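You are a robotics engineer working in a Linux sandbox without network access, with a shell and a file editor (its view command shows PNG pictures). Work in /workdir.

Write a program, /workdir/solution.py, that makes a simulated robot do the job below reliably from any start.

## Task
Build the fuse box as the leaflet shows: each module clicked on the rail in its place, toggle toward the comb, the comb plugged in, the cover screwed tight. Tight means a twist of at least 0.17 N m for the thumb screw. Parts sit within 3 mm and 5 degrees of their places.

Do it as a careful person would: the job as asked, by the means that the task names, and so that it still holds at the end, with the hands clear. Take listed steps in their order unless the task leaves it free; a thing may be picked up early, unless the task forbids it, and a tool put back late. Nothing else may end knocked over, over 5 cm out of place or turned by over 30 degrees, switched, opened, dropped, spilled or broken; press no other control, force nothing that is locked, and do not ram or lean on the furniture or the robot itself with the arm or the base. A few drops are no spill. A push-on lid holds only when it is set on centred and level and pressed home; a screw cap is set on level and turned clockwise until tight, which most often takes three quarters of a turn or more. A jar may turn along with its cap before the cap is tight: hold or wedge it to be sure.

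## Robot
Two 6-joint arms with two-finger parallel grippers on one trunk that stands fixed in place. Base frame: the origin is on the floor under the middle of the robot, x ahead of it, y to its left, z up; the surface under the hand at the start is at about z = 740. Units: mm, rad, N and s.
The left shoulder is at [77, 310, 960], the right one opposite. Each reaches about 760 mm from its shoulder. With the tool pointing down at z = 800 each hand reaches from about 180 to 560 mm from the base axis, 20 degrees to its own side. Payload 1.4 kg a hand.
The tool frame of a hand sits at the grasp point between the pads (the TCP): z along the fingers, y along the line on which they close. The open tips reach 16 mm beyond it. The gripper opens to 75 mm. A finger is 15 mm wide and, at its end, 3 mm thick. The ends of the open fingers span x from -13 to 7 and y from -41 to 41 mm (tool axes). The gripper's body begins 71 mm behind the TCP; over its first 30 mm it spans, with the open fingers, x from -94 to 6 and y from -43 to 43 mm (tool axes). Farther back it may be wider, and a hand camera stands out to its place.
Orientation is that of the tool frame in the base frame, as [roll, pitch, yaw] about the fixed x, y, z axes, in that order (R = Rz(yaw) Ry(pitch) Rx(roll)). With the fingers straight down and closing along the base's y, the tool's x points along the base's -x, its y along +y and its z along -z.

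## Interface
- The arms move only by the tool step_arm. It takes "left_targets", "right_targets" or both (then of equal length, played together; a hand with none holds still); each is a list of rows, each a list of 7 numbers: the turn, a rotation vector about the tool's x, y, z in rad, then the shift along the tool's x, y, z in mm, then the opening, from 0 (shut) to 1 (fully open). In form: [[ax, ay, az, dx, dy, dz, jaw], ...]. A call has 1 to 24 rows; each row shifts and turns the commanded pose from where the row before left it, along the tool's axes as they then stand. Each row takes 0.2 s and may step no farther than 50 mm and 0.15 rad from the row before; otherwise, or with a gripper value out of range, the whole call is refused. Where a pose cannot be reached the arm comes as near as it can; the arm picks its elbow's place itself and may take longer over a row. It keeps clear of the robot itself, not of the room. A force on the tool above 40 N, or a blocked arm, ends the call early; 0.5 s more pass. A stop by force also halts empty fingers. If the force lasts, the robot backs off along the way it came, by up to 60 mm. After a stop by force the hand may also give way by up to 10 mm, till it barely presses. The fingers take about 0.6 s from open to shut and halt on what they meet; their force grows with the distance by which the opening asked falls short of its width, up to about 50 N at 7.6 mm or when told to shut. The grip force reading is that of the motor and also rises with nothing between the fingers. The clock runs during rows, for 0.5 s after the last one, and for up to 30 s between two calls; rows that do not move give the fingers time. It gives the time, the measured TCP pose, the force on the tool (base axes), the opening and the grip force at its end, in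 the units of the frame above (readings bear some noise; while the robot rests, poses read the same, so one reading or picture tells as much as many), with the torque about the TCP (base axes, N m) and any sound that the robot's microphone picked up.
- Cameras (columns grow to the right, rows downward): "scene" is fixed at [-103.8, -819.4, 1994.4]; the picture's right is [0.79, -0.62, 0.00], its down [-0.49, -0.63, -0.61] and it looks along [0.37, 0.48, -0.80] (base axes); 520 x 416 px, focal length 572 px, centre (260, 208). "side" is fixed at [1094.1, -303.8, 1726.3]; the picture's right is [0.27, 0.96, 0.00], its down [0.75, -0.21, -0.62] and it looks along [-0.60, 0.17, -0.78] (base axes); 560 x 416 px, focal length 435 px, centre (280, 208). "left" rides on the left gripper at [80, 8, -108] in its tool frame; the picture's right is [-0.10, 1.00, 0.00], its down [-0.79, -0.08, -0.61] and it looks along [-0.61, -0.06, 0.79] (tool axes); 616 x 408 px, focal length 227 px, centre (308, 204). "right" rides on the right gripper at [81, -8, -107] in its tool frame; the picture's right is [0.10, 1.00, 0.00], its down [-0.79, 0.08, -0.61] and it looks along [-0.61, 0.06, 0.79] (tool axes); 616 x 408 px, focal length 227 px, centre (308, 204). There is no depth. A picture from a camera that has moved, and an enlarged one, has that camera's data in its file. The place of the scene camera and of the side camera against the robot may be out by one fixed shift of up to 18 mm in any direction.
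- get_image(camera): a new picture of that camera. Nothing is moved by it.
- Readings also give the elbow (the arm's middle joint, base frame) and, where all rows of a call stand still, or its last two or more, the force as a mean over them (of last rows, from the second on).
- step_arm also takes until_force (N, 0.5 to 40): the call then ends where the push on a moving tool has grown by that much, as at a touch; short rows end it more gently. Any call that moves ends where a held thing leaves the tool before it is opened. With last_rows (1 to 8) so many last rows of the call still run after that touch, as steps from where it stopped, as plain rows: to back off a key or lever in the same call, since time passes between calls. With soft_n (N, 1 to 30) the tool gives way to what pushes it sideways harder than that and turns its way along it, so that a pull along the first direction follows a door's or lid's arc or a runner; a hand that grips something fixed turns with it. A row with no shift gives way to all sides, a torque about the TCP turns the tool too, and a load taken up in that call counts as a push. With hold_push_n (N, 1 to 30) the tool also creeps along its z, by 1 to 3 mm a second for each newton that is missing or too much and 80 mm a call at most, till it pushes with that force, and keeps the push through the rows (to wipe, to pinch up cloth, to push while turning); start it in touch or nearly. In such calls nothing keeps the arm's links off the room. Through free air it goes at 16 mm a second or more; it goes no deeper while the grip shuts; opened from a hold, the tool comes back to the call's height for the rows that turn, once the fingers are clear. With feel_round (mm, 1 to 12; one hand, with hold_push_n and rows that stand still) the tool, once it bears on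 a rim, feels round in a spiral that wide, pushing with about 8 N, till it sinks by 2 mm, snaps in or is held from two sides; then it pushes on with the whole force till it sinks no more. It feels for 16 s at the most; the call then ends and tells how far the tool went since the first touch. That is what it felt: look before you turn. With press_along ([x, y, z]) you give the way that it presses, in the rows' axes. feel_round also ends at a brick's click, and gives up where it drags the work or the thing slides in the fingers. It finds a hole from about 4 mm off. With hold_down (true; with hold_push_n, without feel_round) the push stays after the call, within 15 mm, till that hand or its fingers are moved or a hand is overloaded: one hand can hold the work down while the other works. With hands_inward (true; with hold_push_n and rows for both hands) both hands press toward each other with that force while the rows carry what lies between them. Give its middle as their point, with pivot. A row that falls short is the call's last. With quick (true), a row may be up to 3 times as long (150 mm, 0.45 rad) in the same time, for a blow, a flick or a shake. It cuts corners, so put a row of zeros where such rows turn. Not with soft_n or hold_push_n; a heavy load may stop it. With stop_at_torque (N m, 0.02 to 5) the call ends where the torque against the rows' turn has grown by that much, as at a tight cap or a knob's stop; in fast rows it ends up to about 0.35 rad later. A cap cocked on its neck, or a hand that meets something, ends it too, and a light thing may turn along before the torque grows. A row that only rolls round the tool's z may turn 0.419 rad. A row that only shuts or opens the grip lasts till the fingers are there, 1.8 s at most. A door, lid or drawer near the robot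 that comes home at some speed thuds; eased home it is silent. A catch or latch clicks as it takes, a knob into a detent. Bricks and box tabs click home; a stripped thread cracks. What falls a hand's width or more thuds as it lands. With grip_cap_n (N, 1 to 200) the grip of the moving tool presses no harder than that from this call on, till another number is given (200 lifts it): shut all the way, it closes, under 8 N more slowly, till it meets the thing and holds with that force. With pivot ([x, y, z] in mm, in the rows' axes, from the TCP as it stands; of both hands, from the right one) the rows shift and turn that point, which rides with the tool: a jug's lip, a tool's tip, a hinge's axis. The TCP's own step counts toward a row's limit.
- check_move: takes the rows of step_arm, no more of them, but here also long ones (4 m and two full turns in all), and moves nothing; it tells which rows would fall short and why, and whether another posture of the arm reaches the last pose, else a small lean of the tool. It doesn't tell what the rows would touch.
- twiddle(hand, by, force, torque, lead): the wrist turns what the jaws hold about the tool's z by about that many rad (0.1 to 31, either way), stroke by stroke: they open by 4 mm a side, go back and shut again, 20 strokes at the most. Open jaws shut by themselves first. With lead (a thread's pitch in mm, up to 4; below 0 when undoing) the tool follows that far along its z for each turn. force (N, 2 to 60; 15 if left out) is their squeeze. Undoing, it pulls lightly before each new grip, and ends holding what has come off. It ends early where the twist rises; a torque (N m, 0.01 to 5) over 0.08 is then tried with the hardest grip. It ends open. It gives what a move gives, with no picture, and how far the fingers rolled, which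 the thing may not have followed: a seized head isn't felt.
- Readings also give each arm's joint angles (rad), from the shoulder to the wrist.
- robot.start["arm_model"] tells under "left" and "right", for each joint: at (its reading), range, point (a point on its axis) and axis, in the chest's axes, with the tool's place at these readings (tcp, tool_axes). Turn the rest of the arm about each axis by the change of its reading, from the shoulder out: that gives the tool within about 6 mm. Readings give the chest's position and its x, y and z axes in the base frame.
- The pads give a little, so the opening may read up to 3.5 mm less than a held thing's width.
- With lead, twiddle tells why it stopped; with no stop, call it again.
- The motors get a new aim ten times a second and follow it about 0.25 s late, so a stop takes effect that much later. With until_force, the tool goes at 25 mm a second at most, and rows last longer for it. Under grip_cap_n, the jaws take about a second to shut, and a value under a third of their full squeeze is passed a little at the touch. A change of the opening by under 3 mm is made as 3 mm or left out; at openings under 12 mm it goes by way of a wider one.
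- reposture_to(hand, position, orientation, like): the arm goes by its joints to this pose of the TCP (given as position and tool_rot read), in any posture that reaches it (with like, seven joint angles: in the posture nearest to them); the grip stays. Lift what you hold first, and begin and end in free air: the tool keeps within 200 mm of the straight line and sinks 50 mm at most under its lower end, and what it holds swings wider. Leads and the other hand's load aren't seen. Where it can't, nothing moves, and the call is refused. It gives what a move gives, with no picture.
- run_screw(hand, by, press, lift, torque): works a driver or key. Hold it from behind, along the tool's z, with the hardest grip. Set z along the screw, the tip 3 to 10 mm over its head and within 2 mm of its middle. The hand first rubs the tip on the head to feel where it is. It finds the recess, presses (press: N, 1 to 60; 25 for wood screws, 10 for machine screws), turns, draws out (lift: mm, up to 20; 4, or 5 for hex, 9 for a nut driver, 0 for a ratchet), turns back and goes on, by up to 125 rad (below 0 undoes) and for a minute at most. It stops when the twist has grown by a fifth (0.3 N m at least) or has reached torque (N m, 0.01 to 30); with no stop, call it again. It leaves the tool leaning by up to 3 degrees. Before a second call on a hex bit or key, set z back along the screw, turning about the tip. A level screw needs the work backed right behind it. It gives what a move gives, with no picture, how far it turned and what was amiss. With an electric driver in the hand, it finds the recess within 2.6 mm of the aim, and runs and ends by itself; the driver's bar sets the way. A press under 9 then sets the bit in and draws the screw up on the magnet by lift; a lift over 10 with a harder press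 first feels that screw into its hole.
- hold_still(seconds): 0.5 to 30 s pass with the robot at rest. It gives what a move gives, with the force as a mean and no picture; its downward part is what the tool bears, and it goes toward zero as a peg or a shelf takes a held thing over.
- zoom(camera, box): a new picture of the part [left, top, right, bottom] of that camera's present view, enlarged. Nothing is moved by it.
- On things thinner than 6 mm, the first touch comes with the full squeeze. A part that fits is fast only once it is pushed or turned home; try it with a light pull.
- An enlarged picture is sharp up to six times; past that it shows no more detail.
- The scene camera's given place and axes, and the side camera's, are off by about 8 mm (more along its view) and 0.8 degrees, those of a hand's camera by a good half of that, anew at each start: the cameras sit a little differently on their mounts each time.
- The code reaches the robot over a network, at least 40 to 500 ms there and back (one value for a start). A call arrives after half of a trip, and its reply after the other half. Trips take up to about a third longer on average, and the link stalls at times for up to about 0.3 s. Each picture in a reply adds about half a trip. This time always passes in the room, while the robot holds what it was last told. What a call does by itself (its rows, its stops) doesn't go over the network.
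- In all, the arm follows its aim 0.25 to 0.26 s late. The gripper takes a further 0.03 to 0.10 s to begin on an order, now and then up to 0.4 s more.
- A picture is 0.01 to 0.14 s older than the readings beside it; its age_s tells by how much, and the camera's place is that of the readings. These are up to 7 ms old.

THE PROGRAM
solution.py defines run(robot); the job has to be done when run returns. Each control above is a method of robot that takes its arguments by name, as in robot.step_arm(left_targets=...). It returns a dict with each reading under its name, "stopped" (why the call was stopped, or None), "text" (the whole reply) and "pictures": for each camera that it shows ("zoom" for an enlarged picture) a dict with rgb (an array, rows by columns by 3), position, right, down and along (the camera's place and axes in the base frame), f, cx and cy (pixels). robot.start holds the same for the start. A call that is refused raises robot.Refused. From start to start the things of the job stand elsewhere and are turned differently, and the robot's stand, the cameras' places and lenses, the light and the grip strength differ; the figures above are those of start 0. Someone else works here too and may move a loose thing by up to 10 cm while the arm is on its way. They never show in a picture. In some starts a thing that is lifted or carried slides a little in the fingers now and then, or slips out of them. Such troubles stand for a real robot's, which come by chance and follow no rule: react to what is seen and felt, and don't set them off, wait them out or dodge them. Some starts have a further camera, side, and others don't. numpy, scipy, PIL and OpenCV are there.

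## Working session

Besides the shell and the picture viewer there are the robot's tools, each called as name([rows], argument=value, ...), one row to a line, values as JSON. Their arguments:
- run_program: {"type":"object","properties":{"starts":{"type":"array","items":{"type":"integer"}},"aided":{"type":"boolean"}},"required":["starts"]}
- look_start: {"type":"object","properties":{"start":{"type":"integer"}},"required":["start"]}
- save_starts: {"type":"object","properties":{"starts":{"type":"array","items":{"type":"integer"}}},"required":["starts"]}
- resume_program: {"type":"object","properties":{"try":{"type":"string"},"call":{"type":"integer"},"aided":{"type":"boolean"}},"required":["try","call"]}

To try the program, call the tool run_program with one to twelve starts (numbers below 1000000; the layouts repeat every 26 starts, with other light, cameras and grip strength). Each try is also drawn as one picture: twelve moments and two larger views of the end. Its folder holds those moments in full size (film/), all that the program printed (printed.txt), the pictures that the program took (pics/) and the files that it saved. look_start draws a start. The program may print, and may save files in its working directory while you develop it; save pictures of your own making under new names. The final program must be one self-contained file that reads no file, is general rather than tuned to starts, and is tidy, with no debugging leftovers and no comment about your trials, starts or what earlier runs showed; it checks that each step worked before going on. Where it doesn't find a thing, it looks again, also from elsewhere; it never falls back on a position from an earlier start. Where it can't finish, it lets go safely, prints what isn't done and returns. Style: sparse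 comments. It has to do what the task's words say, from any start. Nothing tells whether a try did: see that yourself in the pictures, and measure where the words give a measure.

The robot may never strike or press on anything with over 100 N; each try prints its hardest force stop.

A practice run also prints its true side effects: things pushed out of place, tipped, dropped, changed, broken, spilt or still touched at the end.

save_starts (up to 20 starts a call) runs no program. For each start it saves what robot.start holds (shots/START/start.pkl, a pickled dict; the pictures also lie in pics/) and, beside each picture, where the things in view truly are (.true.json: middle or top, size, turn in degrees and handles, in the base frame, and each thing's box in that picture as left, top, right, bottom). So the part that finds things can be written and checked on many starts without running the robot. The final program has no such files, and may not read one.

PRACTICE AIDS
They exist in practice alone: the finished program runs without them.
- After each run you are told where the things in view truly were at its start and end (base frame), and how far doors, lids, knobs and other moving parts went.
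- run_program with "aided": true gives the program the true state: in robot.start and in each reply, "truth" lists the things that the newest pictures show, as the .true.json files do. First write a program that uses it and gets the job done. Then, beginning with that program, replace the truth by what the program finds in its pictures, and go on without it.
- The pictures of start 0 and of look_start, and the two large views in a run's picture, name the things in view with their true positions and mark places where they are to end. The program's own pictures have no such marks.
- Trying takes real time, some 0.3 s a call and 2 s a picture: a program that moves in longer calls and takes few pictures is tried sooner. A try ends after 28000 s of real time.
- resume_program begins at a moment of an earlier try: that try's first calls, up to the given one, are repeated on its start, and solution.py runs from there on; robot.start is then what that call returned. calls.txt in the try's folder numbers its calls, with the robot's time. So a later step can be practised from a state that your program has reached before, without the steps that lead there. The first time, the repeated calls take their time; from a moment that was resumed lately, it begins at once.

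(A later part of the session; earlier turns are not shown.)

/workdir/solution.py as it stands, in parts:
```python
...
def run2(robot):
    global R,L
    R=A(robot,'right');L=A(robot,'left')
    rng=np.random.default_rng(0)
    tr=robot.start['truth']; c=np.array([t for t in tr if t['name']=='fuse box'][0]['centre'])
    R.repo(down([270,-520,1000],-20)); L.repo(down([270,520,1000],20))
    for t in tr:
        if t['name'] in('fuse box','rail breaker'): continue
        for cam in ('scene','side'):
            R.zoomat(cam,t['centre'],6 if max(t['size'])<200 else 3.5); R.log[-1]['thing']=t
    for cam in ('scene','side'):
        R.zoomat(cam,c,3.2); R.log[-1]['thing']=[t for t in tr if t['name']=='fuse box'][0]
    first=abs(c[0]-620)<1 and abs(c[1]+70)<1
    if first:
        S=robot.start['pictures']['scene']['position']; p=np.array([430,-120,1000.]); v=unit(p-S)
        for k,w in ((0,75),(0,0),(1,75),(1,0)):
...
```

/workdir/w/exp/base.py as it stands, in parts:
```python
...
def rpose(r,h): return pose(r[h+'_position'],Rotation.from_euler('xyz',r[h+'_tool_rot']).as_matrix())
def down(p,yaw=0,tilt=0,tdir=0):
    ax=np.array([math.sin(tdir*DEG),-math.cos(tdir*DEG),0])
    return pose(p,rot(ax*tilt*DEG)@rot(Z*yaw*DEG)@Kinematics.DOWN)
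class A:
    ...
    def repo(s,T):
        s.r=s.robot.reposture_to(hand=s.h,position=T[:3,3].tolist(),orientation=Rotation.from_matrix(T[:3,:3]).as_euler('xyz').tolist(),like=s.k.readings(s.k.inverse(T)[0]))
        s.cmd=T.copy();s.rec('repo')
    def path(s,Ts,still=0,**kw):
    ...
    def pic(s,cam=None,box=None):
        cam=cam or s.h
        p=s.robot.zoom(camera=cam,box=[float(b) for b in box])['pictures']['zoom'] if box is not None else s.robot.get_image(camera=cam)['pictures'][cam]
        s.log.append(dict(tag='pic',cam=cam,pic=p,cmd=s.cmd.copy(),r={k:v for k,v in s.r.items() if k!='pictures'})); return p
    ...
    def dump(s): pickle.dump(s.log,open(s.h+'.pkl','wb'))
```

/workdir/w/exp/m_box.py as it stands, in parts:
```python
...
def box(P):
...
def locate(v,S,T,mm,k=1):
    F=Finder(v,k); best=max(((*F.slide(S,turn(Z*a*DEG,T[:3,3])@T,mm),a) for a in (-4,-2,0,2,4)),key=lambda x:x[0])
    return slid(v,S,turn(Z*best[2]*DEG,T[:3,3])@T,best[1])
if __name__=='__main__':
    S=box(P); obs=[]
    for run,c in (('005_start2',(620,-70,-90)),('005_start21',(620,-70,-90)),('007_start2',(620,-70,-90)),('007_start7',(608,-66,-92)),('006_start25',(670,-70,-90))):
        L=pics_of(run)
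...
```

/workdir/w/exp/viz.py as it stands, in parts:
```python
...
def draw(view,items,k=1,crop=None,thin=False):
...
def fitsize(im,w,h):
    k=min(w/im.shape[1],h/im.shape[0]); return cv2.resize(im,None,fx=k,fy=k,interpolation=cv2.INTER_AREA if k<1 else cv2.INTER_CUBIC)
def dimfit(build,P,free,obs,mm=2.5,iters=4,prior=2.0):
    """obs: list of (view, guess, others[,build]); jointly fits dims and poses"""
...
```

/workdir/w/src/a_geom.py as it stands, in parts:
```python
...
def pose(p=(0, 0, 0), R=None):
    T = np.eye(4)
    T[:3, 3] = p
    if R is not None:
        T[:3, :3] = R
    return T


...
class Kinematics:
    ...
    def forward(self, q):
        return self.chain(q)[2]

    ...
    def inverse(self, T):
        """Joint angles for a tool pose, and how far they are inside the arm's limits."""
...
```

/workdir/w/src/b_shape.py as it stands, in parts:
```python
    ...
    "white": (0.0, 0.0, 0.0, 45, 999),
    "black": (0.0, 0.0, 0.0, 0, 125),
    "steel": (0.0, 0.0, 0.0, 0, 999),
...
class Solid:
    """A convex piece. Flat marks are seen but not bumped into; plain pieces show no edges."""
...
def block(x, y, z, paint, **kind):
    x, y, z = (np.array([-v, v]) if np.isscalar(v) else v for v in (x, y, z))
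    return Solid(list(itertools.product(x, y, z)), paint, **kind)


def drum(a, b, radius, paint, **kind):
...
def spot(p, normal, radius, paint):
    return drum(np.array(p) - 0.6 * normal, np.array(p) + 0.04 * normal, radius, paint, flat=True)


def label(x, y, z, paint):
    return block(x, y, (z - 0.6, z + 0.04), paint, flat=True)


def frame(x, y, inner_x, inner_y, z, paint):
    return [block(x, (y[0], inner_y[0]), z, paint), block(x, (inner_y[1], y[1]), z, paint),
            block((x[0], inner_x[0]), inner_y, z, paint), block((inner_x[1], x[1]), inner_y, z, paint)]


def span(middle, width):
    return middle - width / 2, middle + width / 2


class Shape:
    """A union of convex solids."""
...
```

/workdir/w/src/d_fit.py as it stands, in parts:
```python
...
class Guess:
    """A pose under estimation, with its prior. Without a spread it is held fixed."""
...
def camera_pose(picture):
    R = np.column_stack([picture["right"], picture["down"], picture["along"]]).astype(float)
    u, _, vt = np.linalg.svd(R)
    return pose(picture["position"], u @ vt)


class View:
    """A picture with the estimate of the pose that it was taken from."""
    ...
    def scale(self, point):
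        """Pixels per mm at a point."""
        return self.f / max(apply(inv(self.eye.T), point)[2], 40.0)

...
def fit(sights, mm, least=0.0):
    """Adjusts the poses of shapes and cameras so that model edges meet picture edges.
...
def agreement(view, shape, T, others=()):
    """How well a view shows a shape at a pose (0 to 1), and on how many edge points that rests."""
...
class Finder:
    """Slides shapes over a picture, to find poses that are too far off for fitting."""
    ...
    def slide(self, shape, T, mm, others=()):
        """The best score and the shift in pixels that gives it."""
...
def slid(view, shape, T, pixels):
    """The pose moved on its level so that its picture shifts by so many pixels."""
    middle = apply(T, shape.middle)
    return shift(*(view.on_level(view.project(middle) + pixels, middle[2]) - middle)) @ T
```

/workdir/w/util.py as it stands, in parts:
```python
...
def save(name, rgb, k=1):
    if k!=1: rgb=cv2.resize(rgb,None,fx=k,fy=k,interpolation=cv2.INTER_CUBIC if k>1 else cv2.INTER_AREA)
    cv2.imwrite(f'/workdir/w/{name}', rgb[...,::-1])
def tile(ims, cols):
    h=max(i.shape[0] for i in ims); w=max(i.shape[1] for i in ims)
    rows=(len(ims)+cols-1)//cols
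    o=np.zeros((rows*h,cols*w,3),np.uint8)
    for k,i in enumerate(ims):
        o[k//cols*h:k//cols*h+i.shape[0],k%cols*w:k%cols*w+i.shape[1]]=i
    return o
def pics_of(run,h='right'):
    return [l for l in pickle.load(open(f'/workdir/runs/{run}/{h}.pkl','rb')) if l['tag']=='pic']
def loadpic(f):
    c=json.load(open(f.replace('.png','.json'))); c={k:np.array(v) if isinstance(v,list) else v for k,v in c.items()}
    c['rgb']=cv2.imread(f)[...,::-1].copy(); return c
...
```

View /workdir/w/a.png

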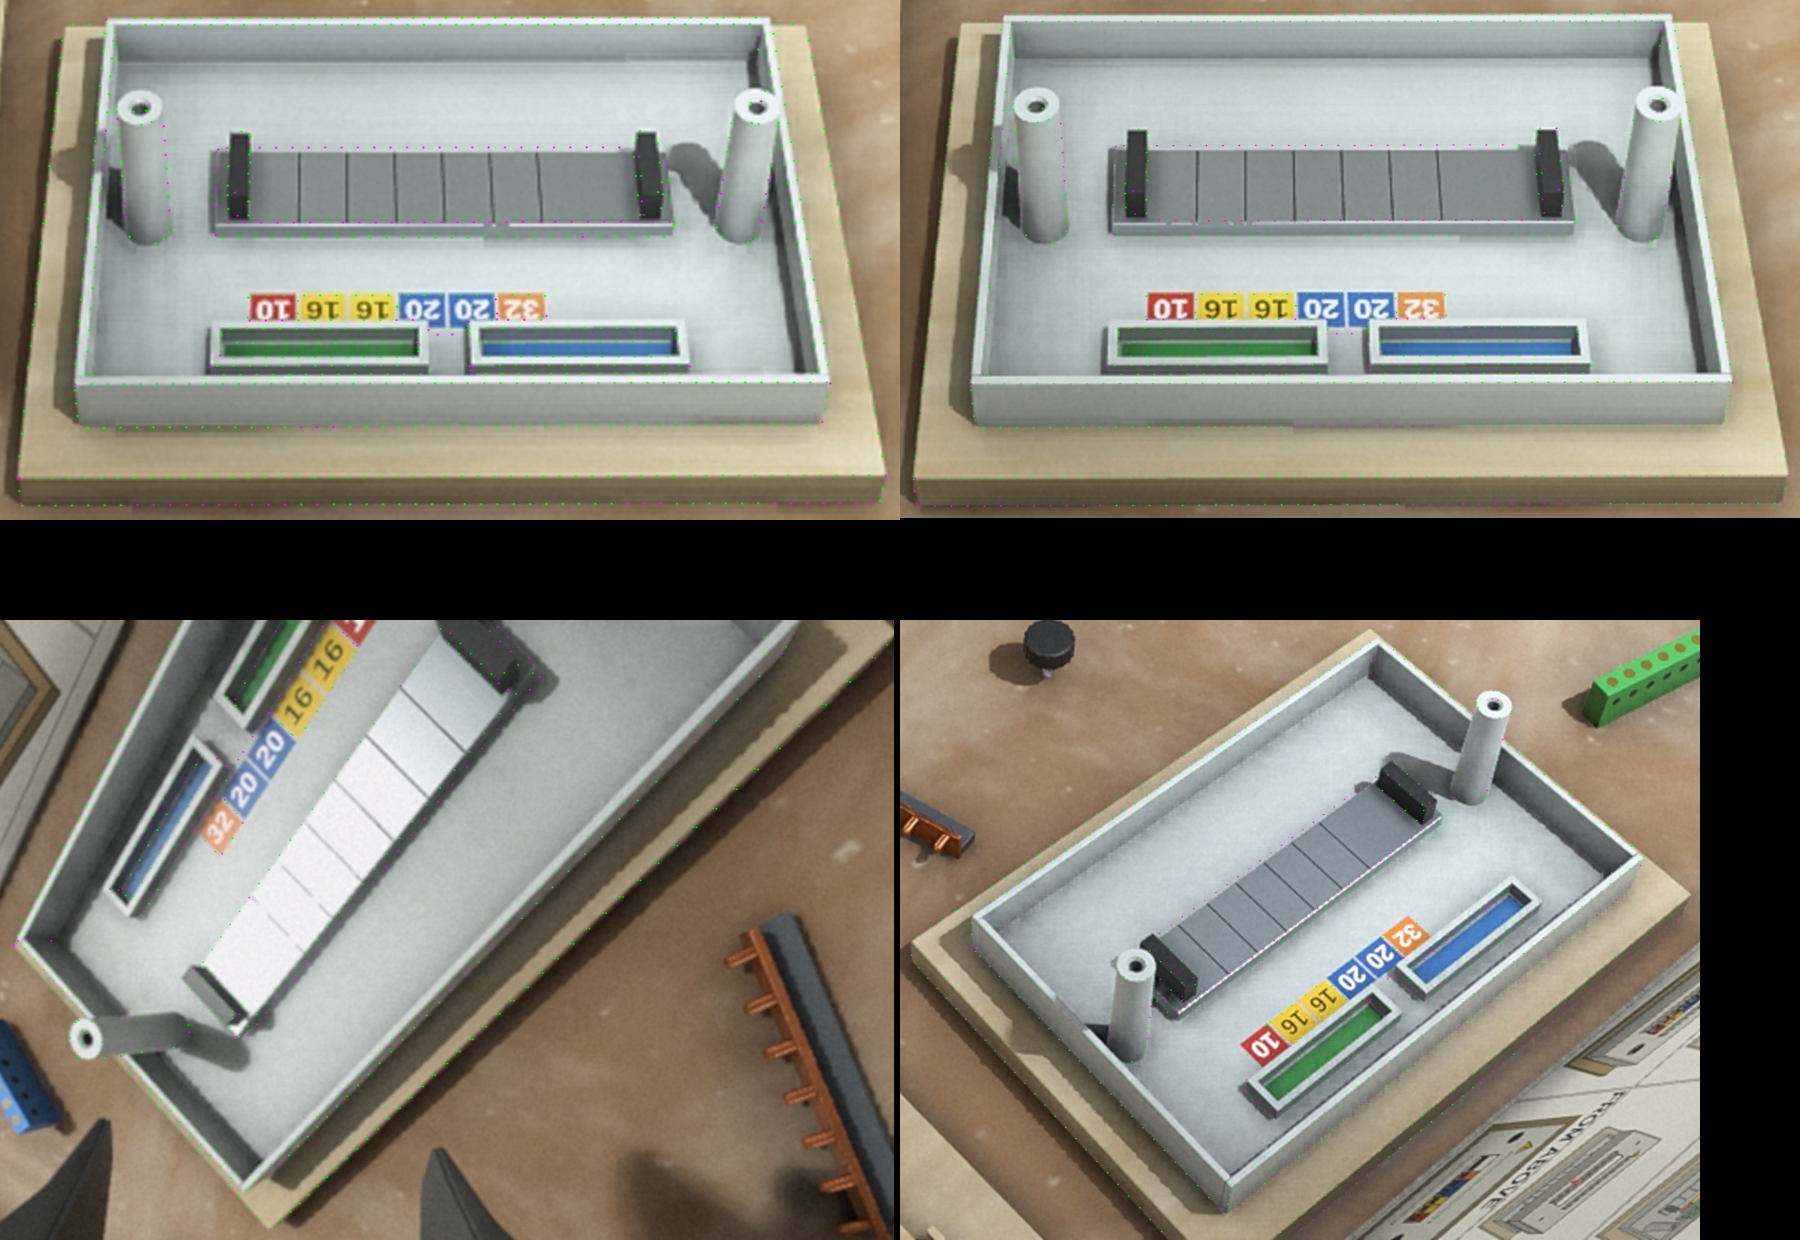

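```bash
cd /workdir/w/exp; export OMP_NUM_THREADS=1 OPENBLAS_NUM_THREADS=1; cat > m_box2.py <<'E'
from m_box import *
P.update(bt=18,wx=130,wy=85,wt=3,wz=43,fz=21,px=110,rx=85,ry=-12,rw=35,rz=28.5,pitch=18.07,sx=72.5,st=8,sw=30,sz=42.5,ly=39.5,lw=17,lh=16,kx=46,ky=58,kw=77,kh=19,kiw=71,kih=13,kz=29)
S=box(P);obs=[]
def mk(p): return View(p,Guess(camera_pose(p)))
groups=[]
for run in ('005_start2','005_start21'):
    L=[l['pic'] for l in pics_of(run)]
    groups+=[(L[0:5],(620,-70,-90))]+([(L[5:10],(620,-70,-90))] if run[-1]=='1' else [])
groups.append(([loadpic(f'/workdir/runs/002_start6/pics/0{i}_zoom.png') for i in (11,12,13,14)],(670,-120,-90)))
for run,c in (('007_start2',(620,-70,-90)),('007_start7',(608,-66,-92)),('006_start25',(670,-70,-90))):
    groups+=[([l['pic']],c) for l in pics_of(run) if l.get('thing',{}).get('name')=='fuse box']
for ps,c in groups:
    v=mk(ps[0]);T=pose([c[0],c[1],740],rot(Z*c[2]*DEG));G=Guess(locate(v,S,T,45),30,4); fit([(v,S,G,[])],7)
    for p in ps[1:] or ps:
        v=mk(p);g=Guess(G.T,3,1);fit([(v,S,g,[])],2);a=agreement(v,S,g.T)[0];print(round(a,2),round(v.scale(T[:3,3]),1),end='; ')
        if a>.45: obs.append((v,g,[]))
dimfit(box,P,[k for k in P if k not in('bx','by','by0')],obs,mm=1.5,iters=8)
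E
python3 m_box2.py
cat > m_parts.py <<'E'
from viz import *
PM=dict(w=17.6,w2=35.6,l=41,sh=50,fh=7,slot=36,nw=17.6,nw2=35.6,nl=22.5,nh=72,tw=10,tw2=26,t0=-15,t1=-6,th=80,hy=-32,hr=3,hx=9,pw=12,pw2=30,p0=-18,p1=2,sy=32,sr=3)
def module(P,c='white',two=True):
    g=type('o',(),P); w,nw,tw,pw=(g.w2,g.nw2,g.tw2,g.pw2) if two else (g.w,g.nw,g.tw,g.pw)
    s=[block(w/2,g.l,(g.fh,g.sh),'white'),block(w/2,(-g.l,-g.slot/2),(0,g.fh),'white'),block(w/2,(g.slot/2,g.l),(0,g.fh),'white'),
       block(nw/2,g.nl,(g.sh,g.nh),c),block(tw/2,(g.t0,g.t1),(g.nh,g.th),'black'),label(pw/2,(g.p0,g.p1),g.nh,'black'),spot((g.hx if two else 0,g.hy,g.sh),Z,g.hr,'black'),spot((g.hx if two else 0,g.sy,g.sh),Z,g.sr,'steel')]
    return Shape(s)
def brk(c): return lambda P: module(P,c,False)
BRK={c:brk(c) for c in('orange','red','yellow','blue')}
PC=dict(l=61,w=9,z0=10,z1=12.5,sl=60,sw=4,z2=24,pr=2,pitch=18)
def comb(P):
    g=type('o',(),P)
    return Shape([block(g.l,g.w,(g.z0,g.z1),'copper'),block(g.sl,g.sw,(g.z1,g.z2),'black')]+[drum((i*g.pitch,0,P.get('zb',0)),(i*g.pitch,0,g.z0),g.pr,'copper') for i in range(-3,4)])
PB=dict(l=35,w=6,h=28,pitch=11,tr=3.5,hr=2.5,hz=18)
def bar(P,c):
    g=type('o',(),P); s=[block(g.l,g.w,(0,g.h),c)]
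    for i in range(6):
        x=(i-2.5)*g.pitch; s+=[spot((x,0,g.h),Z,g.tr,'any')]+[spot((x,e*g.w,g.hz),Y*e,g.hr,'black') for e in(-1,1)]
    return Shape(s)
BAR={c:(lambda c:lambda P:bar(P,c))(c) for c in('blue','green')}
PS=dict(r=12.3,z0=18,z1=30,sr=2.4)
def screw(P):
    g=type('o',(),P); return Shape([drum((0,0,g.z0),(0,0,g.z1),g.r,'black'),drum((0,0,0),(0,0,g.z0),g.sr,'steel')])
PV=dict(x=134,y=89,h=56,t=3,wx=74,wy0=-35.5,wy1=11.5,rl=70,ra=-52,rb=28,rw=7,rh=71.5,hx=110,hr=3.5,tx=-84,ty=42,tw=15,th=26)
def cover(P):
    g=type('o',(),P)
    s=frame(span(0,2*g.x),span(0,2*g.y),span(0,2*g.x-6),span(0,2*g.y-6),(0,g.h),'white')+frame(span(0,2*g.x-6),span(0,2*g.y-6),span(0,2*g.wx),(g.wy0,g.wy1),(g.h-g.t,g.h),'white')
    s+=[block(g.rl,span(y,g.rw),(g.h,g.rh),'white') for y in(g.ra,g.rb)]+[spot((e*g.hx,0,g.h),Z,g.hr,'black') for e in(-1,1)]
    s.append(Solid([(x,y,z) for x,y in((g.tx-g.tw,g.ty),(g.tx+g.tw,g.ty),(g.tx,g.ty+g.th)) for z in(g.h-.6,g.h+.04)],'yellow',flat=True))
    return Shape(s)
def mk(l):
    v=View(l['pic'],Guess(camera_pose(l['pic'])))
    if l['cam'] in('left','right'): v.riders=[(Shape([Solid([(x,e*y,z) for x,z,t in((7,16,3),(-4,16,3),(7,-60,24),(-80,-60,24)) for y in(37.5,37.5+t)],'black')]),inv(v.eye.T)@rpose(l['r'],l['cam']),4) for e in(-1,1)]
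    return v
def hunt(v,S,Rs,c,mm=40,top=4):
    sc=v.scale(c); k=int(np.clip(round(math.log2(sc*S.radius/45)),0,2)); F=Finder(v,k); H=[]
    for R in Rs:
        T=pose(np.array(c)-R@S.middle,R); s,px=F.slide(S,T,mm); H.append((s,slid(v,S,T,px)))
    H.sort(key=lambda h:-h[0]); out=[]
    for s,T in H[:top]:
        G=Guess(T,12,6,S.middle); fit([(v,S,G,[])],5); G=Guess(G.T,12,5,S.middle); fit([(v,S,G,[])],2.5); out.append((agreement(v,S,G.T)[0],G))
    return max(out,key=lambda o:o[0])
def things(name):
    return [l for run in('007_start2','007_start7','006_start25') for h in('left','right') for l in pics_of(run,h) if l.get('thing',{}).get('name')==name]
if __name__=='__main__':
    which=sys.argv[1]; obs=[]
    def gather(name,build,P,Rf,thr=0.3):
        S=build(P)
        for l in things(name):
            v=mk(l);t=l['thing'];a,G=hunt(v,S,Rf(t),t['centre']); print(round(a,2),end=' ')
            if a>thr: obs.append((v,G,[],build))
    yaws=lambda R0,st=12:[rot(Z*a*DEG)@R0 for a in range(0,360,st)]
    near=lambda t:[rot(Z*(t['yaw']+a)*DEG) for a in(-5,0,5)]
    if which=='m':
        P=PM;gather('earth leakage module',module,P,lambda t:yaws(rot(Y*90*DEG))+yaws(rot(-Y*90*DEG)),.33);gather('rail breaker',BRK['orange'],P,near);free=[k for k in P if k!='l']
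        for i in (17,18):
            p=loadpic(f'/workdir/runs/002_start6/pics/0{i}_zoom.png');v=View(p,Guess(camera_pose(p)))
            for c,ce in(('red',(457,272,792)),('yellow',(456,320,792)) if i==18 else ('blue',(574,276,792))):
                a,G=hunt(v,BRK[c](P),[rot(-Z*88*DEG)],ce,25);print(round(a,2),end=' ');obs.append((v,G,[],BRK[c]))
    if which=='c': P=PC;gather('busbar comb',comb,P,lambda t:yaws(rot(X*t['tilt']*DEG),6));free=[k for k in P if k!='l']
    if which=='b':
        P=PB;free=[k for k in P if k!='l']
        for n,c in(('neutral bar','blue'),('earth bar','green')): gather(n,BAR[c],P,near,.4)
    if which=='s': P=PS;gather('thumb screw',screw,P,lambda t:[np.eye(3)] if t['tilt']==0 else yaws(rot(X*90*DEG)),.4);free=['z0','z1','sr']
    if which=='v': P=PV;gather('fuse box cover',cover,P,near,.15);free=[k for k in P if k not in('x','y')]
    dimfit(None,P,free,obs,mm=6 if which=='v' else 3.5,iters=10,prior=3)
    save(which+'.png',tile([fitsize(draw(o[0],[(o[3](P),o[1].T,[])],3,30),500,400) for o in obs[:12]],4))
E
for w in m c b s v; do (python3 m_parts.py $w > /tmp/$w.txt 2>&1 &) ; done; sleep 100; tail /tmp/[mcbsv].txt
```

```text
0.62 2.2; 0.62 2.2; 0.58 2.2; 0.58 2.2; 0.57 1.7; 0.58 1.7; 0.56 1.7; 0.59 1.7; 0.61 2.2; 0.62 2.2; 0.57 2.2; 0.54 2.2; 0.55 2.4; 0.54 2.4; 0.55 2.4; 0.61 1.4; 0.31 0.9; 0.35 1.6; 0.53 1.4; 0.57 1.3; 0.5 1.1; 0.33 1.2; 0.22 1.6; 0.2 1.4; 0.27 1.3; 0.34 1.4; 0.59 1.4; 0.43 1.4; 0.34 1.4; 0.39 1.2; score 0.638 bt=17.15(0.15) wx=130.04(0.06) wy=84.89(0.04) wt=3.18(0.05) wz=43.26(0.16) fz=21.55(0.16) px=110.25(0.08) py=-0.10(0.09) pr=8.21(0.05) pz=88.79(0.22) hr=2.66(0.16) rx=85.16(0.09) ry=-12.08(0.04) rw=34.84(0.07) rz=28.56(0.16) pitch=18.02(0.03) sx=72.72(0.08) st=7.41(0.11) sw=29.89(0.20) sz=42.96(0.21) ly=38.36(0.07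) lw=16.98(0.13) lh=14.83(0.12) kx=46.11(0.07) ky=58.04(0.05) kw=77.22(0.19) kh=19.26(0.09) kiw=70.68(0.21) kih=12.63(0.08) kz=29.68(0.16)
==> /tmp/b.txt <==
0.62 0.0 0.56 0.51 0.6 0.52 0.6 0.68 0.64 0.67 0.47 0.45 0.4 0.59 0.62 0.69 0.46 0.28 0.59 0.51 0.5 0.45 0.44 0.55 0.59 0.53 0.52 0.51 0.46 0.62 score 0.624 w=5.86(0.02) h=27.73(0.14) pitch=11.08(0.02) tr=3.02(0.02) hr=2.57(0.05) hz=18.46(0.13)

==> /tmp/c.txt <==
0.4 0.39 0.24 0.31 0.24 0.25 0.27 0.0 0.0 0.0 0.22 0.31 0.28 0.21 0.23 score 0.535 w=6.20(0.17) z0=7.37(0.20) z1=10.77(0.23) sl=60.90(0.28) sw=0.02(0.08) z2=22.81(0.41) pr=1.67(0.08) pitch=17.13(0.09)

==> /tmp/m.txt <==
0.3 0.37 0.52 0.54 0.65 0.32 0.73 0.6 0.73 0.51 0.56 0.67 0.65 0.44 0.66 0.35 0.29 0.3 0.13 0.1 0.07 0.49 0.46 0.46 0.33 0.36 0.32 0.36 score 0.56 w=17.41(0.05) w2=35.14(0.10) sh=50.19(0.06) fh=7.33(0.05) slot=35.85(0.08) nw=17.12(0.05) nw2=34.57(0.14) nl=22.27(0.03) nh=72.26(0.08) tw=10.71(0.13) tw2=28.72(0.33) t0=-14.07(0.07) t1=-7.57(0.10) th=79.07(0.10) hy=-31.85(0.09) hr=3.16(0.06) hx=8.76(0.38) pw=13.64(0.10) pw2=32.76(0.70) p0=-17.10(0.08) p1=1.01(0.08) sy=31.97(0.16) sr=2.96(0.11)

==> /tmp/s.txt <==
0.4 0.17 0.36 0.13 0.38 0.27 0.37 0.4 0.45 0.42 0.45 0.0 0.0 0.0 0.33 0.36 0.5 0.46 0.34 0.25 0.37 score 0.469 z0=17.84(0.36) z1=29.34(0.39) sr=2.04(0.13)

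==> /tmp/v.txt <==
0.47 0.64 0.63 0.24 0.58 0.3 0.45 0.0 0.0 0.0 0.4 0.6 0.63 0.24 0.45 score 0.549 h=54.40(0.19) t=2.68(0.16) wx=72.83(0.11) wy0=-35.36(0.09) wy1=11.19(0.11) rl=72.93(0.28) ra=-51.86(0.10) rb=27.65(0.11) rw=7.94(0.13) rh=67.53(0.22) hx=110.16(0.26) hr=3.28(0.19) tx=-85.14(0.20) ty=47.46(0.25) tw=14.79(0.40) th=25.72(0.63)
```

```bash
cd /workdir/w; python3 -c "
from util import *
r=lambda n:cv2.imread(n)[...,::-1]
save('a.png',np.vstack([r('c.png')[:800,:2000],r('v.png')[:400,:2000],r('s.png')[:400,:2000]]) if all(r(n).shape[1]>=2000 for n in('c.png','v.png','s.png')) else tile([r('c.png')[:800],r('v.png')[:400]],1))"
```

```text
(no output)
```

View /workdir/w/a.png

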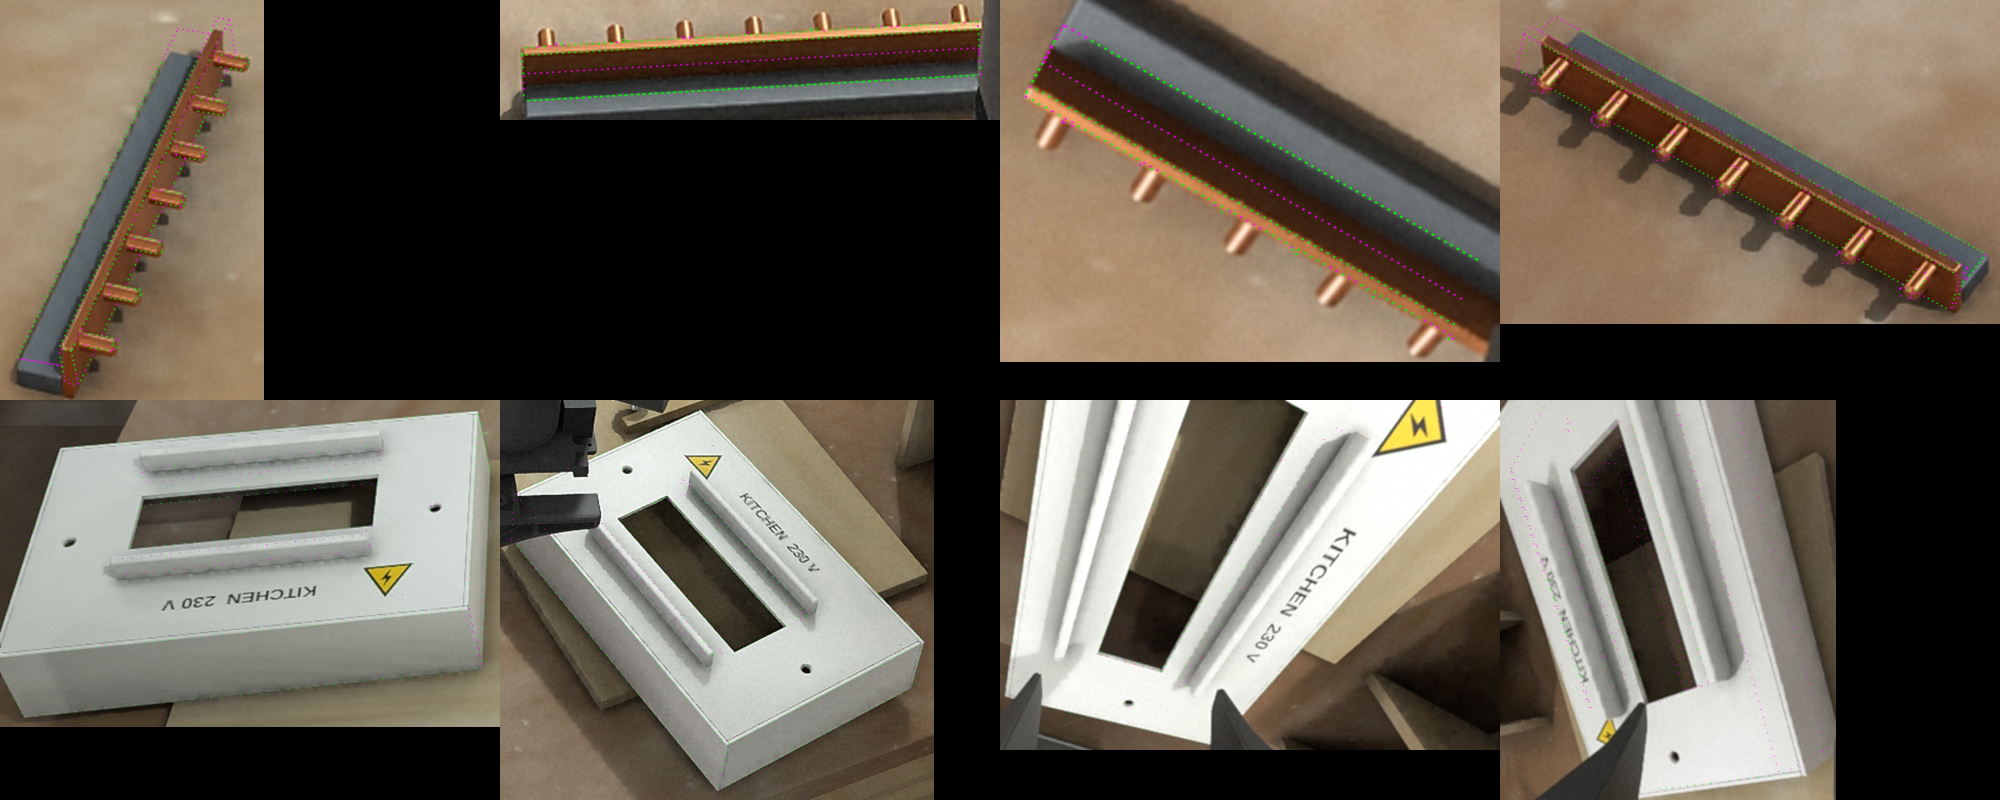

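```bash
cd /workdir/w/exp; export OMP_NUM_THREADS=1 OPENBLAS_NUM_THREADS=1
sed -i "s/PC=dict(.*/PC=dict(l=61,w=9,z0=8,z1=10,sl=60,sw=3,z2=24,pr=2,pitch=18)/; s/PV=dict(.*/PV=dict(x=134,y=89,h=54.5,t=3,wx=73,wy0=-35.3,wy1=11.3,rl=72,ra=-52,rb=28,rw=6,rh=71.5,hx=110,hr=3.3,tx=-85,ty=47.5,tw=15,th=26)/; s/mm=6 if which=='v' else 3.5/mm=2/; s/near,.15)/near,.4)/; s/6));free=\[k for k in P if k!='l'\]/6),.33);free=[k for k in P if k not in('pitch',)]/" m_parts.py
sed -i 's/"black": (0.0, 0.0, 0.0, 0, 125)/"black": (0.0, -0.04, 0.0, 0, 135)/' ../src/b_shape.py
python3 m_parts.py c & python3 m_parts.py v; wait
cat > ../../solution.py <<'E'
import sys; sys.path.insert(0,'/workdir/w/exp')
from base import *
def jm(R,q,still=0,rate=0.06):
    q0=R.k.inverse(R.cmd)[0]; N=int(np.abs(q-q0).max()/rate)+1
    R.path([R.k.forward(q0+(q-q0)*(i+1)/N) for i in range(N)],still=still)
def run(robot):
    R=A(robot,'right')
    c=np.array([t for t in robot.start['truth'] if t['name']=='fuse box'][0]['centre'])
    T=down([c[0]-40,c[1]+20,890],70,25,25); R.repo(down([400,-200,950],50,10,20)); q0=R.k.inverse(T)[0]; print(R.k.inverse(T))
    jm(R,q0,still=2); R.pic()
    amp=np.array([2.5,6,6,6,5,4])/1000
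    for sg in (np.array([1,-1,1,-1,1,1]),):
        for d,n in((1,8),(-1,18),(1,18),(-1,8)):
            for i in range(n):
                q0=q0+d*sg*amp; jm(R,q0); R.log[-1]['tag']='ramp'; R.pic()
    # dithering: shrinking swings round a fixed aim
    rng=np.random.default_rng(1)
    for k in range(10):
        q=R.k.inverse(T)[0]+rng.normal(0,.04,6); jm(R,q); R.log[-1]['tag']='pre'
        d=np.array([8,35,30,30,20,15])/1000
        R.path([R.k.forward(q+d*a) for a in np.repeat([1.5,-1.35,1.2,-1.1,1,-.9,.8,-.6,0],2)]); R.log[-1]['tag']='dither'; R.pic()
    R.dump()
E
```

```text
0.52 0.64 0.64 0.22 0.59 0.33 0.48 0.0 0.0 0.0 0.46 0.66 0.62 0.51 0.41 score 0.58 h=54.39(0.19) t=2.61(0.18) wx=72.82(0.12) wy0=-35.40(0.10) wy1=11.23(0.11) rl=72.83(0.28) ra=-50.96(0.10) rb=27.34(0.12) rw=6.56(0.14) rh=69.96(0.25) hx=110.25(0.28) hr=3.19(0.19) tx=-85.12(0.22) ty=47.50(0.27) tw=14.86(0.43) th=25.67(0.65)
0.35 0.31 0.32 0.43 0.38 0.5 0.32 0.0 0.0 0.0 0.33 0.31 0.36 0.19 0.24 score 0.432 l=59.39(0.31) w=8.43(0.11) z0=7.26(0.19) z1=9.77(0.20) sl=59.43(0.33) sw=3.03(0.06) z2=21.39(0.26) pr=2.24(0.11)
```

run_program(starts=[2,10], aided=true)

```text
start 2: the program crashed; ended at 95 s after 109 calls; force stops 0; side effects: none; picture: runs/008_start2/film.png
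truly, at the start (base frame, mm): fuse box middle [620.0, -70.0, 785.0], turned -90.0 degrees; neutral bar middle [689.0, 144.0, 754.0], turned 166.0 degrees; earth bar middle [539.0, 178.0, 754.0], turned 91.0 degrees; busbar comb middle [417.0, -130.0, 749.0], turned -18.0 degrees; fuse box cover middle [514.0, -485.0, 788.0], turned -82.0 degrees; earth leakage module middle [635.0, 288.0, 770.0], turned -58.0 degrees; rail breaker middle [416.0, 265.0, 792.0], turned -85.0 degrees; rail breaker middle [403.0, 409.0, 792.0], turned -85.0 degrees; rail breaker middle [528.0, 323.0, 792.0], turned -85.0 degrees; rail breaker middle [532.0, 275.0, 792.0], turned -85.0 degrees; rail breaker middle [407.0, 361.0, 792.0], turned -85.0 degrees; rail breaker middle [411.0, 313.0, 792.0], turned -85.0 degrees; thumb screw middle [468.0, -260.0, 767.0], turned 63.0 degrees; thumb screw middle [565.0, -274.0, 767.0], turned 148.0 degrees; cover board middle [543.0, -384.0, 754.0], turned -88.0 degrees; breaker board middle [504.0, 345.0, 749.0], turned -85.0 degrees
truly, at the end (base frame, mm): fuse box middle [620.0, -70.0, 785.0], turned -90.0 degrees; neutral bar middle [689.0, 144.0, 754.0], turned 166.0 degrees; earth bar middle [539.0, 178.0, 754.0], turned 91.0 degrees; busbar comb middle [417.0, -130.0, 749.0], turned -18.0 degrees; fuse box cover middle [514.0, -485.0, 788.0], turned -82.0 degrees; earth leakage module middle [635.0, 288.0, 770.0], turned -58.0 degrees; rail breaker middle [416.0, 265.0, 792.0], turned -85.0 degrees; rail breaker middle [403.0, 409.0, 792.0], turned -85.0 degrees; rail breaker middle [528.0, 323.0, 792.0], turned -85.0 degrees; rail breaker middle [532.0, 275.0, 792.0], turned -85.0 degrees; rail breaker middle [407.0, 361.0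, 792.0], turned -85.0 degrees; rail breaker middle [411.0, 313.0, 792.0], turned -85.0 degrees; thumb screw middle [468.0, -260.0, 767.0], turned 63.0 degrees; thumb screw middle [565.0, -274.0, 767.0], turned 148.0 degrees; fuse box leaflet middle [857.0, 9.0, 873.0], turned -90.0 degrees; cover board middle [543.0, -384.0, 754.0], turned -88.0 degrees
(array([ 0.507,  1.114, -1.05 , -0.499, -0.03 ,  0.721]), np.float64(0.04229620186925302))
Traceback (most recent call last):
  File "solution.py", line 21, in run
    R.path([R.k.forward(q+d*a) for a in np.repeat([1.5,-1.35,1.2,-1.1,1,-.9,.8,-.6,0],2)]); R.log[-1]['tag']='dither'; R.pic()
    ~~~~~~^^^^^^^^^^^^^^^^^^^^^^^^^^^^^^^^^^^^^^^^^^^^^^^^^^^^^^^^^^^^^^^^^^^^^^^^^^^^^^^^
  File "/workdir/w/exp/base.py", line 24, in path
    s.r=s.robot.step_arm(**{s.h+'_targets':[[float(x) for x in r] for r in rows[i:i+24]]},**kw)
        ~~~~~~~~~~~~~~~~^^^^^^^^^^^^^^^^^^^^^^^^^^^^^^^^^^^^^^^^^^^^^^^^^^^^^^^^^^^^^^^^^^^^^^^
Refused: row 1 steps farther than a row can; nothing moved

start 10: the program crashed; ended at 67 s after 109 calls; force stops 0; side effects: none; picture: runs/008_start10/film.png
truly, at the start (base frame, mm): fuse box middle [601.0, -43.0, 785.0], turned -90.0 degrees; neutral bar middle [342.0, 276.0, 754.0], turned -88.0 degrees; earth bar middle [714.0, 351.0, 754.0], turned 119.0 degrees; busbar comb middle [593.0, -231.0, 749.0], turned 176.0 degrees; fuse box cover middle [560.0, -427.0, 788.0], turned 164.0 degrees; earth leakage module middle [572.0, 179.0, 758.0], turned 2.0 degrees; rail breaker middle [432.0, 261.0, 792.0], turned -90.0 degrees; rail breaker middle [432.0, 405.0, 792.0], turned -90.0 degrees; rail breaker middle [549.0, 308.0, 792.0], turned -90.0 degrees; rail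 breaker middle [549.0, 260.0, 792.0], turned -90.0 degrees; rail breaker middle [432.0, 357.0, 792.0], turned -90.0 degrees; rail breaker middle [432.0, 309.0, 792.0], turned -90.0 degrees; thumb screw middle [483.0, -278.0, 767.0], turned 31.0 degrees; thumb screw middle [346.0, -163.0, 755.0], turned -90.0 degrees; breaker board middle [527.0, 332.0, 749.0], turned -90.0 degrees; cover board middle [545.0, -387.0, 754.0], turned -99.0 degrees
truly, at the end (base frame, mm): fuse box middle [601.0, -43.0, 785.0], turned -90.0 degrees; neutral bar middle [342.0, 276.0, 754.0], turned -88.0 degrees; earth bar middle [714.0, 351.0, 754.0], turned 119.0 degrees; busbar comb middle [593.0, -231.0, 749.0], turned 176.0 degrees; fuse box cover middle [560.0, -427.0, 788.0], turned 164.0 degrees; earth leakage module middle [572.0, 179.0, 758.0], turned 2.0 degrees; rail breaker middle [432.0, 261.0, 792.0], turned -90.0 degrees; rail breaker middle [432.0, 405.0, 792.0], turned -90.0 degrees; rail breaker middle [549.0, 308.0, 792.0], turned -90.0 degrees; rail breaker middle [549.0, 260.0, 792.0], turned -90.0 degrees; rail breaker middle [432.0, 357.0, 792.0], turned -90.0 degrees; rail breaker middle [432.0, 309.0, 792.0], turned -90.0 degrees; thumb screw middle [483.0, -278.0, 767.0], turned 31.0 degrees; thumb screw middle [346.0, -163.0, 755.0], turned -90.0 degrees; fuse box leaflet middle [831.0, -24.0, 873.0], turned -90.0 degrees; breaker board middle [527.0, 332.0, 749.0], turned -90.0 degrees
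(array([ 0.568,  1.086, -0.997, -0.522, -0.056,  0.666]), np.float64(0.059798052339796945))
Traceback (most recent call last):
  File "solution.py", line 21, in run
    R.path([R.k.forward(q+d*a) for a in np.repeat([1.5,-1.35,1.2,-1.1,1,-.9,.8,-.6,0],2)]); R.log[-1]['tag']='dither'; R.pic()
    ~~~~~~^^^^^^^^^^^^^^^^^^^^^^^^^^^^^^^^^^^^^^^^^^^^^^^^^^^^^^^^^^^^^^^^^^^^^^^^^^^^^^^^
  File "/workdir/w/exp/base.py", line 24, in path
    s.r=s.robot.step_arm(**{s.h+'_targets':[[float(x) for x in r] for r in rows[i:i+24]]},**kw)
        ~~~~~~~~~~~~~~~~^^^^^^^^^^^^^^^^^^^^^^^^^^^^^^^^^^^^^^^^^^^^^^^^^^^^^^^^^^^^^^^^^^^^^^^
Refused: row 1 steps farther than a row can; nothing moved
```

```bash
cd /workdir/w/exp; cat >> base.py <<'E'
ARMS=[]
_init=A.__init__
def _i(s,*a): _init(s,*a); ARMS.append(s)
A.__init__=_i
def saved(f):
    def run(robot):
        try: f(robot)
        finally:
            for a in ARMS: a.dump()
    return run
def jm(R,q,still=0,rate=0.05):
    q0=R.k.inverse(R.cmd)[0]; N=int(np.abs(q-q0).max()/rate)+1
    R.path([R.k.forward(q0+(q-q0)*(i+1)/N) for i in range(N)],still=still)
E
cat > ../../solution.py <<'E'
import sys; sys.path.insert(0,'/workdir/w/exp')
from base import *
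@saved
def run(robot):
    R=A(robot,'right')
    c=np.array([t for t in robot.start['truth'] if t['name']=='fuse box'][0]['centre'])
    T=down([c[0]-90,c[1]-10,880],60,25,25); R.repo(down([400,-200,950],50,10,20)); q0=R.k.inverse(T)[0]; print(R.k.inverse(T))
    jm(R,q0,still=2); R.pic()
    amp=np.array([2.5,6,6,6,5,4])/1000
    for sg in (np.array([1,-1,1,-1,1,1]),):
        for d,n in((1,8),(-1,18),(1,18),(-1,8)):
            for i in range(n):
                q0=q0+d*sg*amp; jm(R,q0); R.log[-1]['tag']='ramp'; R.pic()
    rng=np.random.default_rng(1)
    for k in range(10):
        q=R.k.inverse(T)[0]+rng.normal(0,.04,6); jm(R,q); R.log[-1]['tag']='pre'
        d=np.array([8,35,-30,30,20,15])/1000
        R.path([R.k.forward(q+d*a) for a in np.repeat([1.3,-1.2,1.1,-1.0,.9,-.8,.6,0],2)],quick=True); R.log[-1]['tag']='dither'; R.pic()
E
```

```text
(no output)
```

run_program(starts=[10], aided=true)

```text
start 10: the program ran to its end; ended at 117 s after 137 calls; force stops 0; side effects: none; picture: runs/009_start10/film.png
truly, at the start (base frame, mm): fuse box middle [601.0, -43.0, 785.0], turned -90.0 degrees; neutral bar middle [342.0, 276.0, 754.0], turned -88.0 degrees; earth bar middle [714.0, 351.0, 754.0], turned 119.0 degrees; busbar comb middle [593.0, -231.0, 749.0], turned 176.0 degrees; fuse box cover middle [560.0, -427.0, 788.0], turned 164.0 degrees; earth leakage module middle [572.0, 179.0, 758.0], turned 2.0 degrees; rail breaker middle [432.0, 261.0, 792.0], turned -90.0 degrees; rail breaker middle [432.0, 405.0, 792.0], turned -90.0 degrees; rail breaker middle [549.0, 308.0, 792.0], turned -90.0 degrees; rail breaker middle [549.0, 260.0, 792.0], turned -90.0 degrees; rail breaker middle [432.0, 357.0, 792.0], turned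 -90.0 degrees; rail breaker middle [432.0, 309.0, 792.0], turned -90.0 degrees; thumb screw middle [483.0, -278.0, 767.0], turned 31.0 degrees; thumb screw middle [346.0, -163.0, 755.0], turned -90.0 degrees; breaker board middle [527.0, 332.0, 749.0], turned -90.0 degrees; cover board middle [545.0, -387.0, 754.0], turned -99.0 degrees
truly, at the end (base frame, mm): fuse box middle [601.0, -43.0, 785.0], turned -90.0 degrees; neutral bar middle [342.0, 276.0, 754.0], turned -88.0 degrees; earth bar middle [714.0, 351.0, 754.0], turned 119.0 degrees; busbar comb middle [593.0, -231.0, 749.0], turned 176.0 degrees; fuse box cover middle [560.0, -427.0, 788.0], turned 164.0 degrees; earth leakage module middle [572.0, 179.0, 758.0], turned 2.0 degrees; rail breaker middle [432.0, 261.0, 792.0], turned -90.0 degrees; rail breaker middle [432.0, 405.0, 792.0], turned -90.0 degrees; rail breaker middle [549.0, 308.0, 792.0], turned -90.0 degrees; rail breaker middle [549.0, 260.0, 792.0], turned -90.0 degrees; rail breaker middle [432.0, 357.0, 792.0], turned -90.0 degrees; rail breaker middle [432.0, 309.0, 792.0], turned -90.0 degrees; thumb screw middle [483.0, -278.0, 767.0], turned 31.0 degrees; thumb screw middle [346.0, -163.0, 755.0], turned -90.0 degrees; fuse box leaflet middle [831.0, -24.0, 873.0], turned -90.0 degrees; breaker board middle [527.0, 332.0, 749.0], turned -90.0 degrees
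(array([ 0.558,  0.746, -0.345, -0.835, -0.051,  0.5  ]), np.float64(0.5117991738773721))
```

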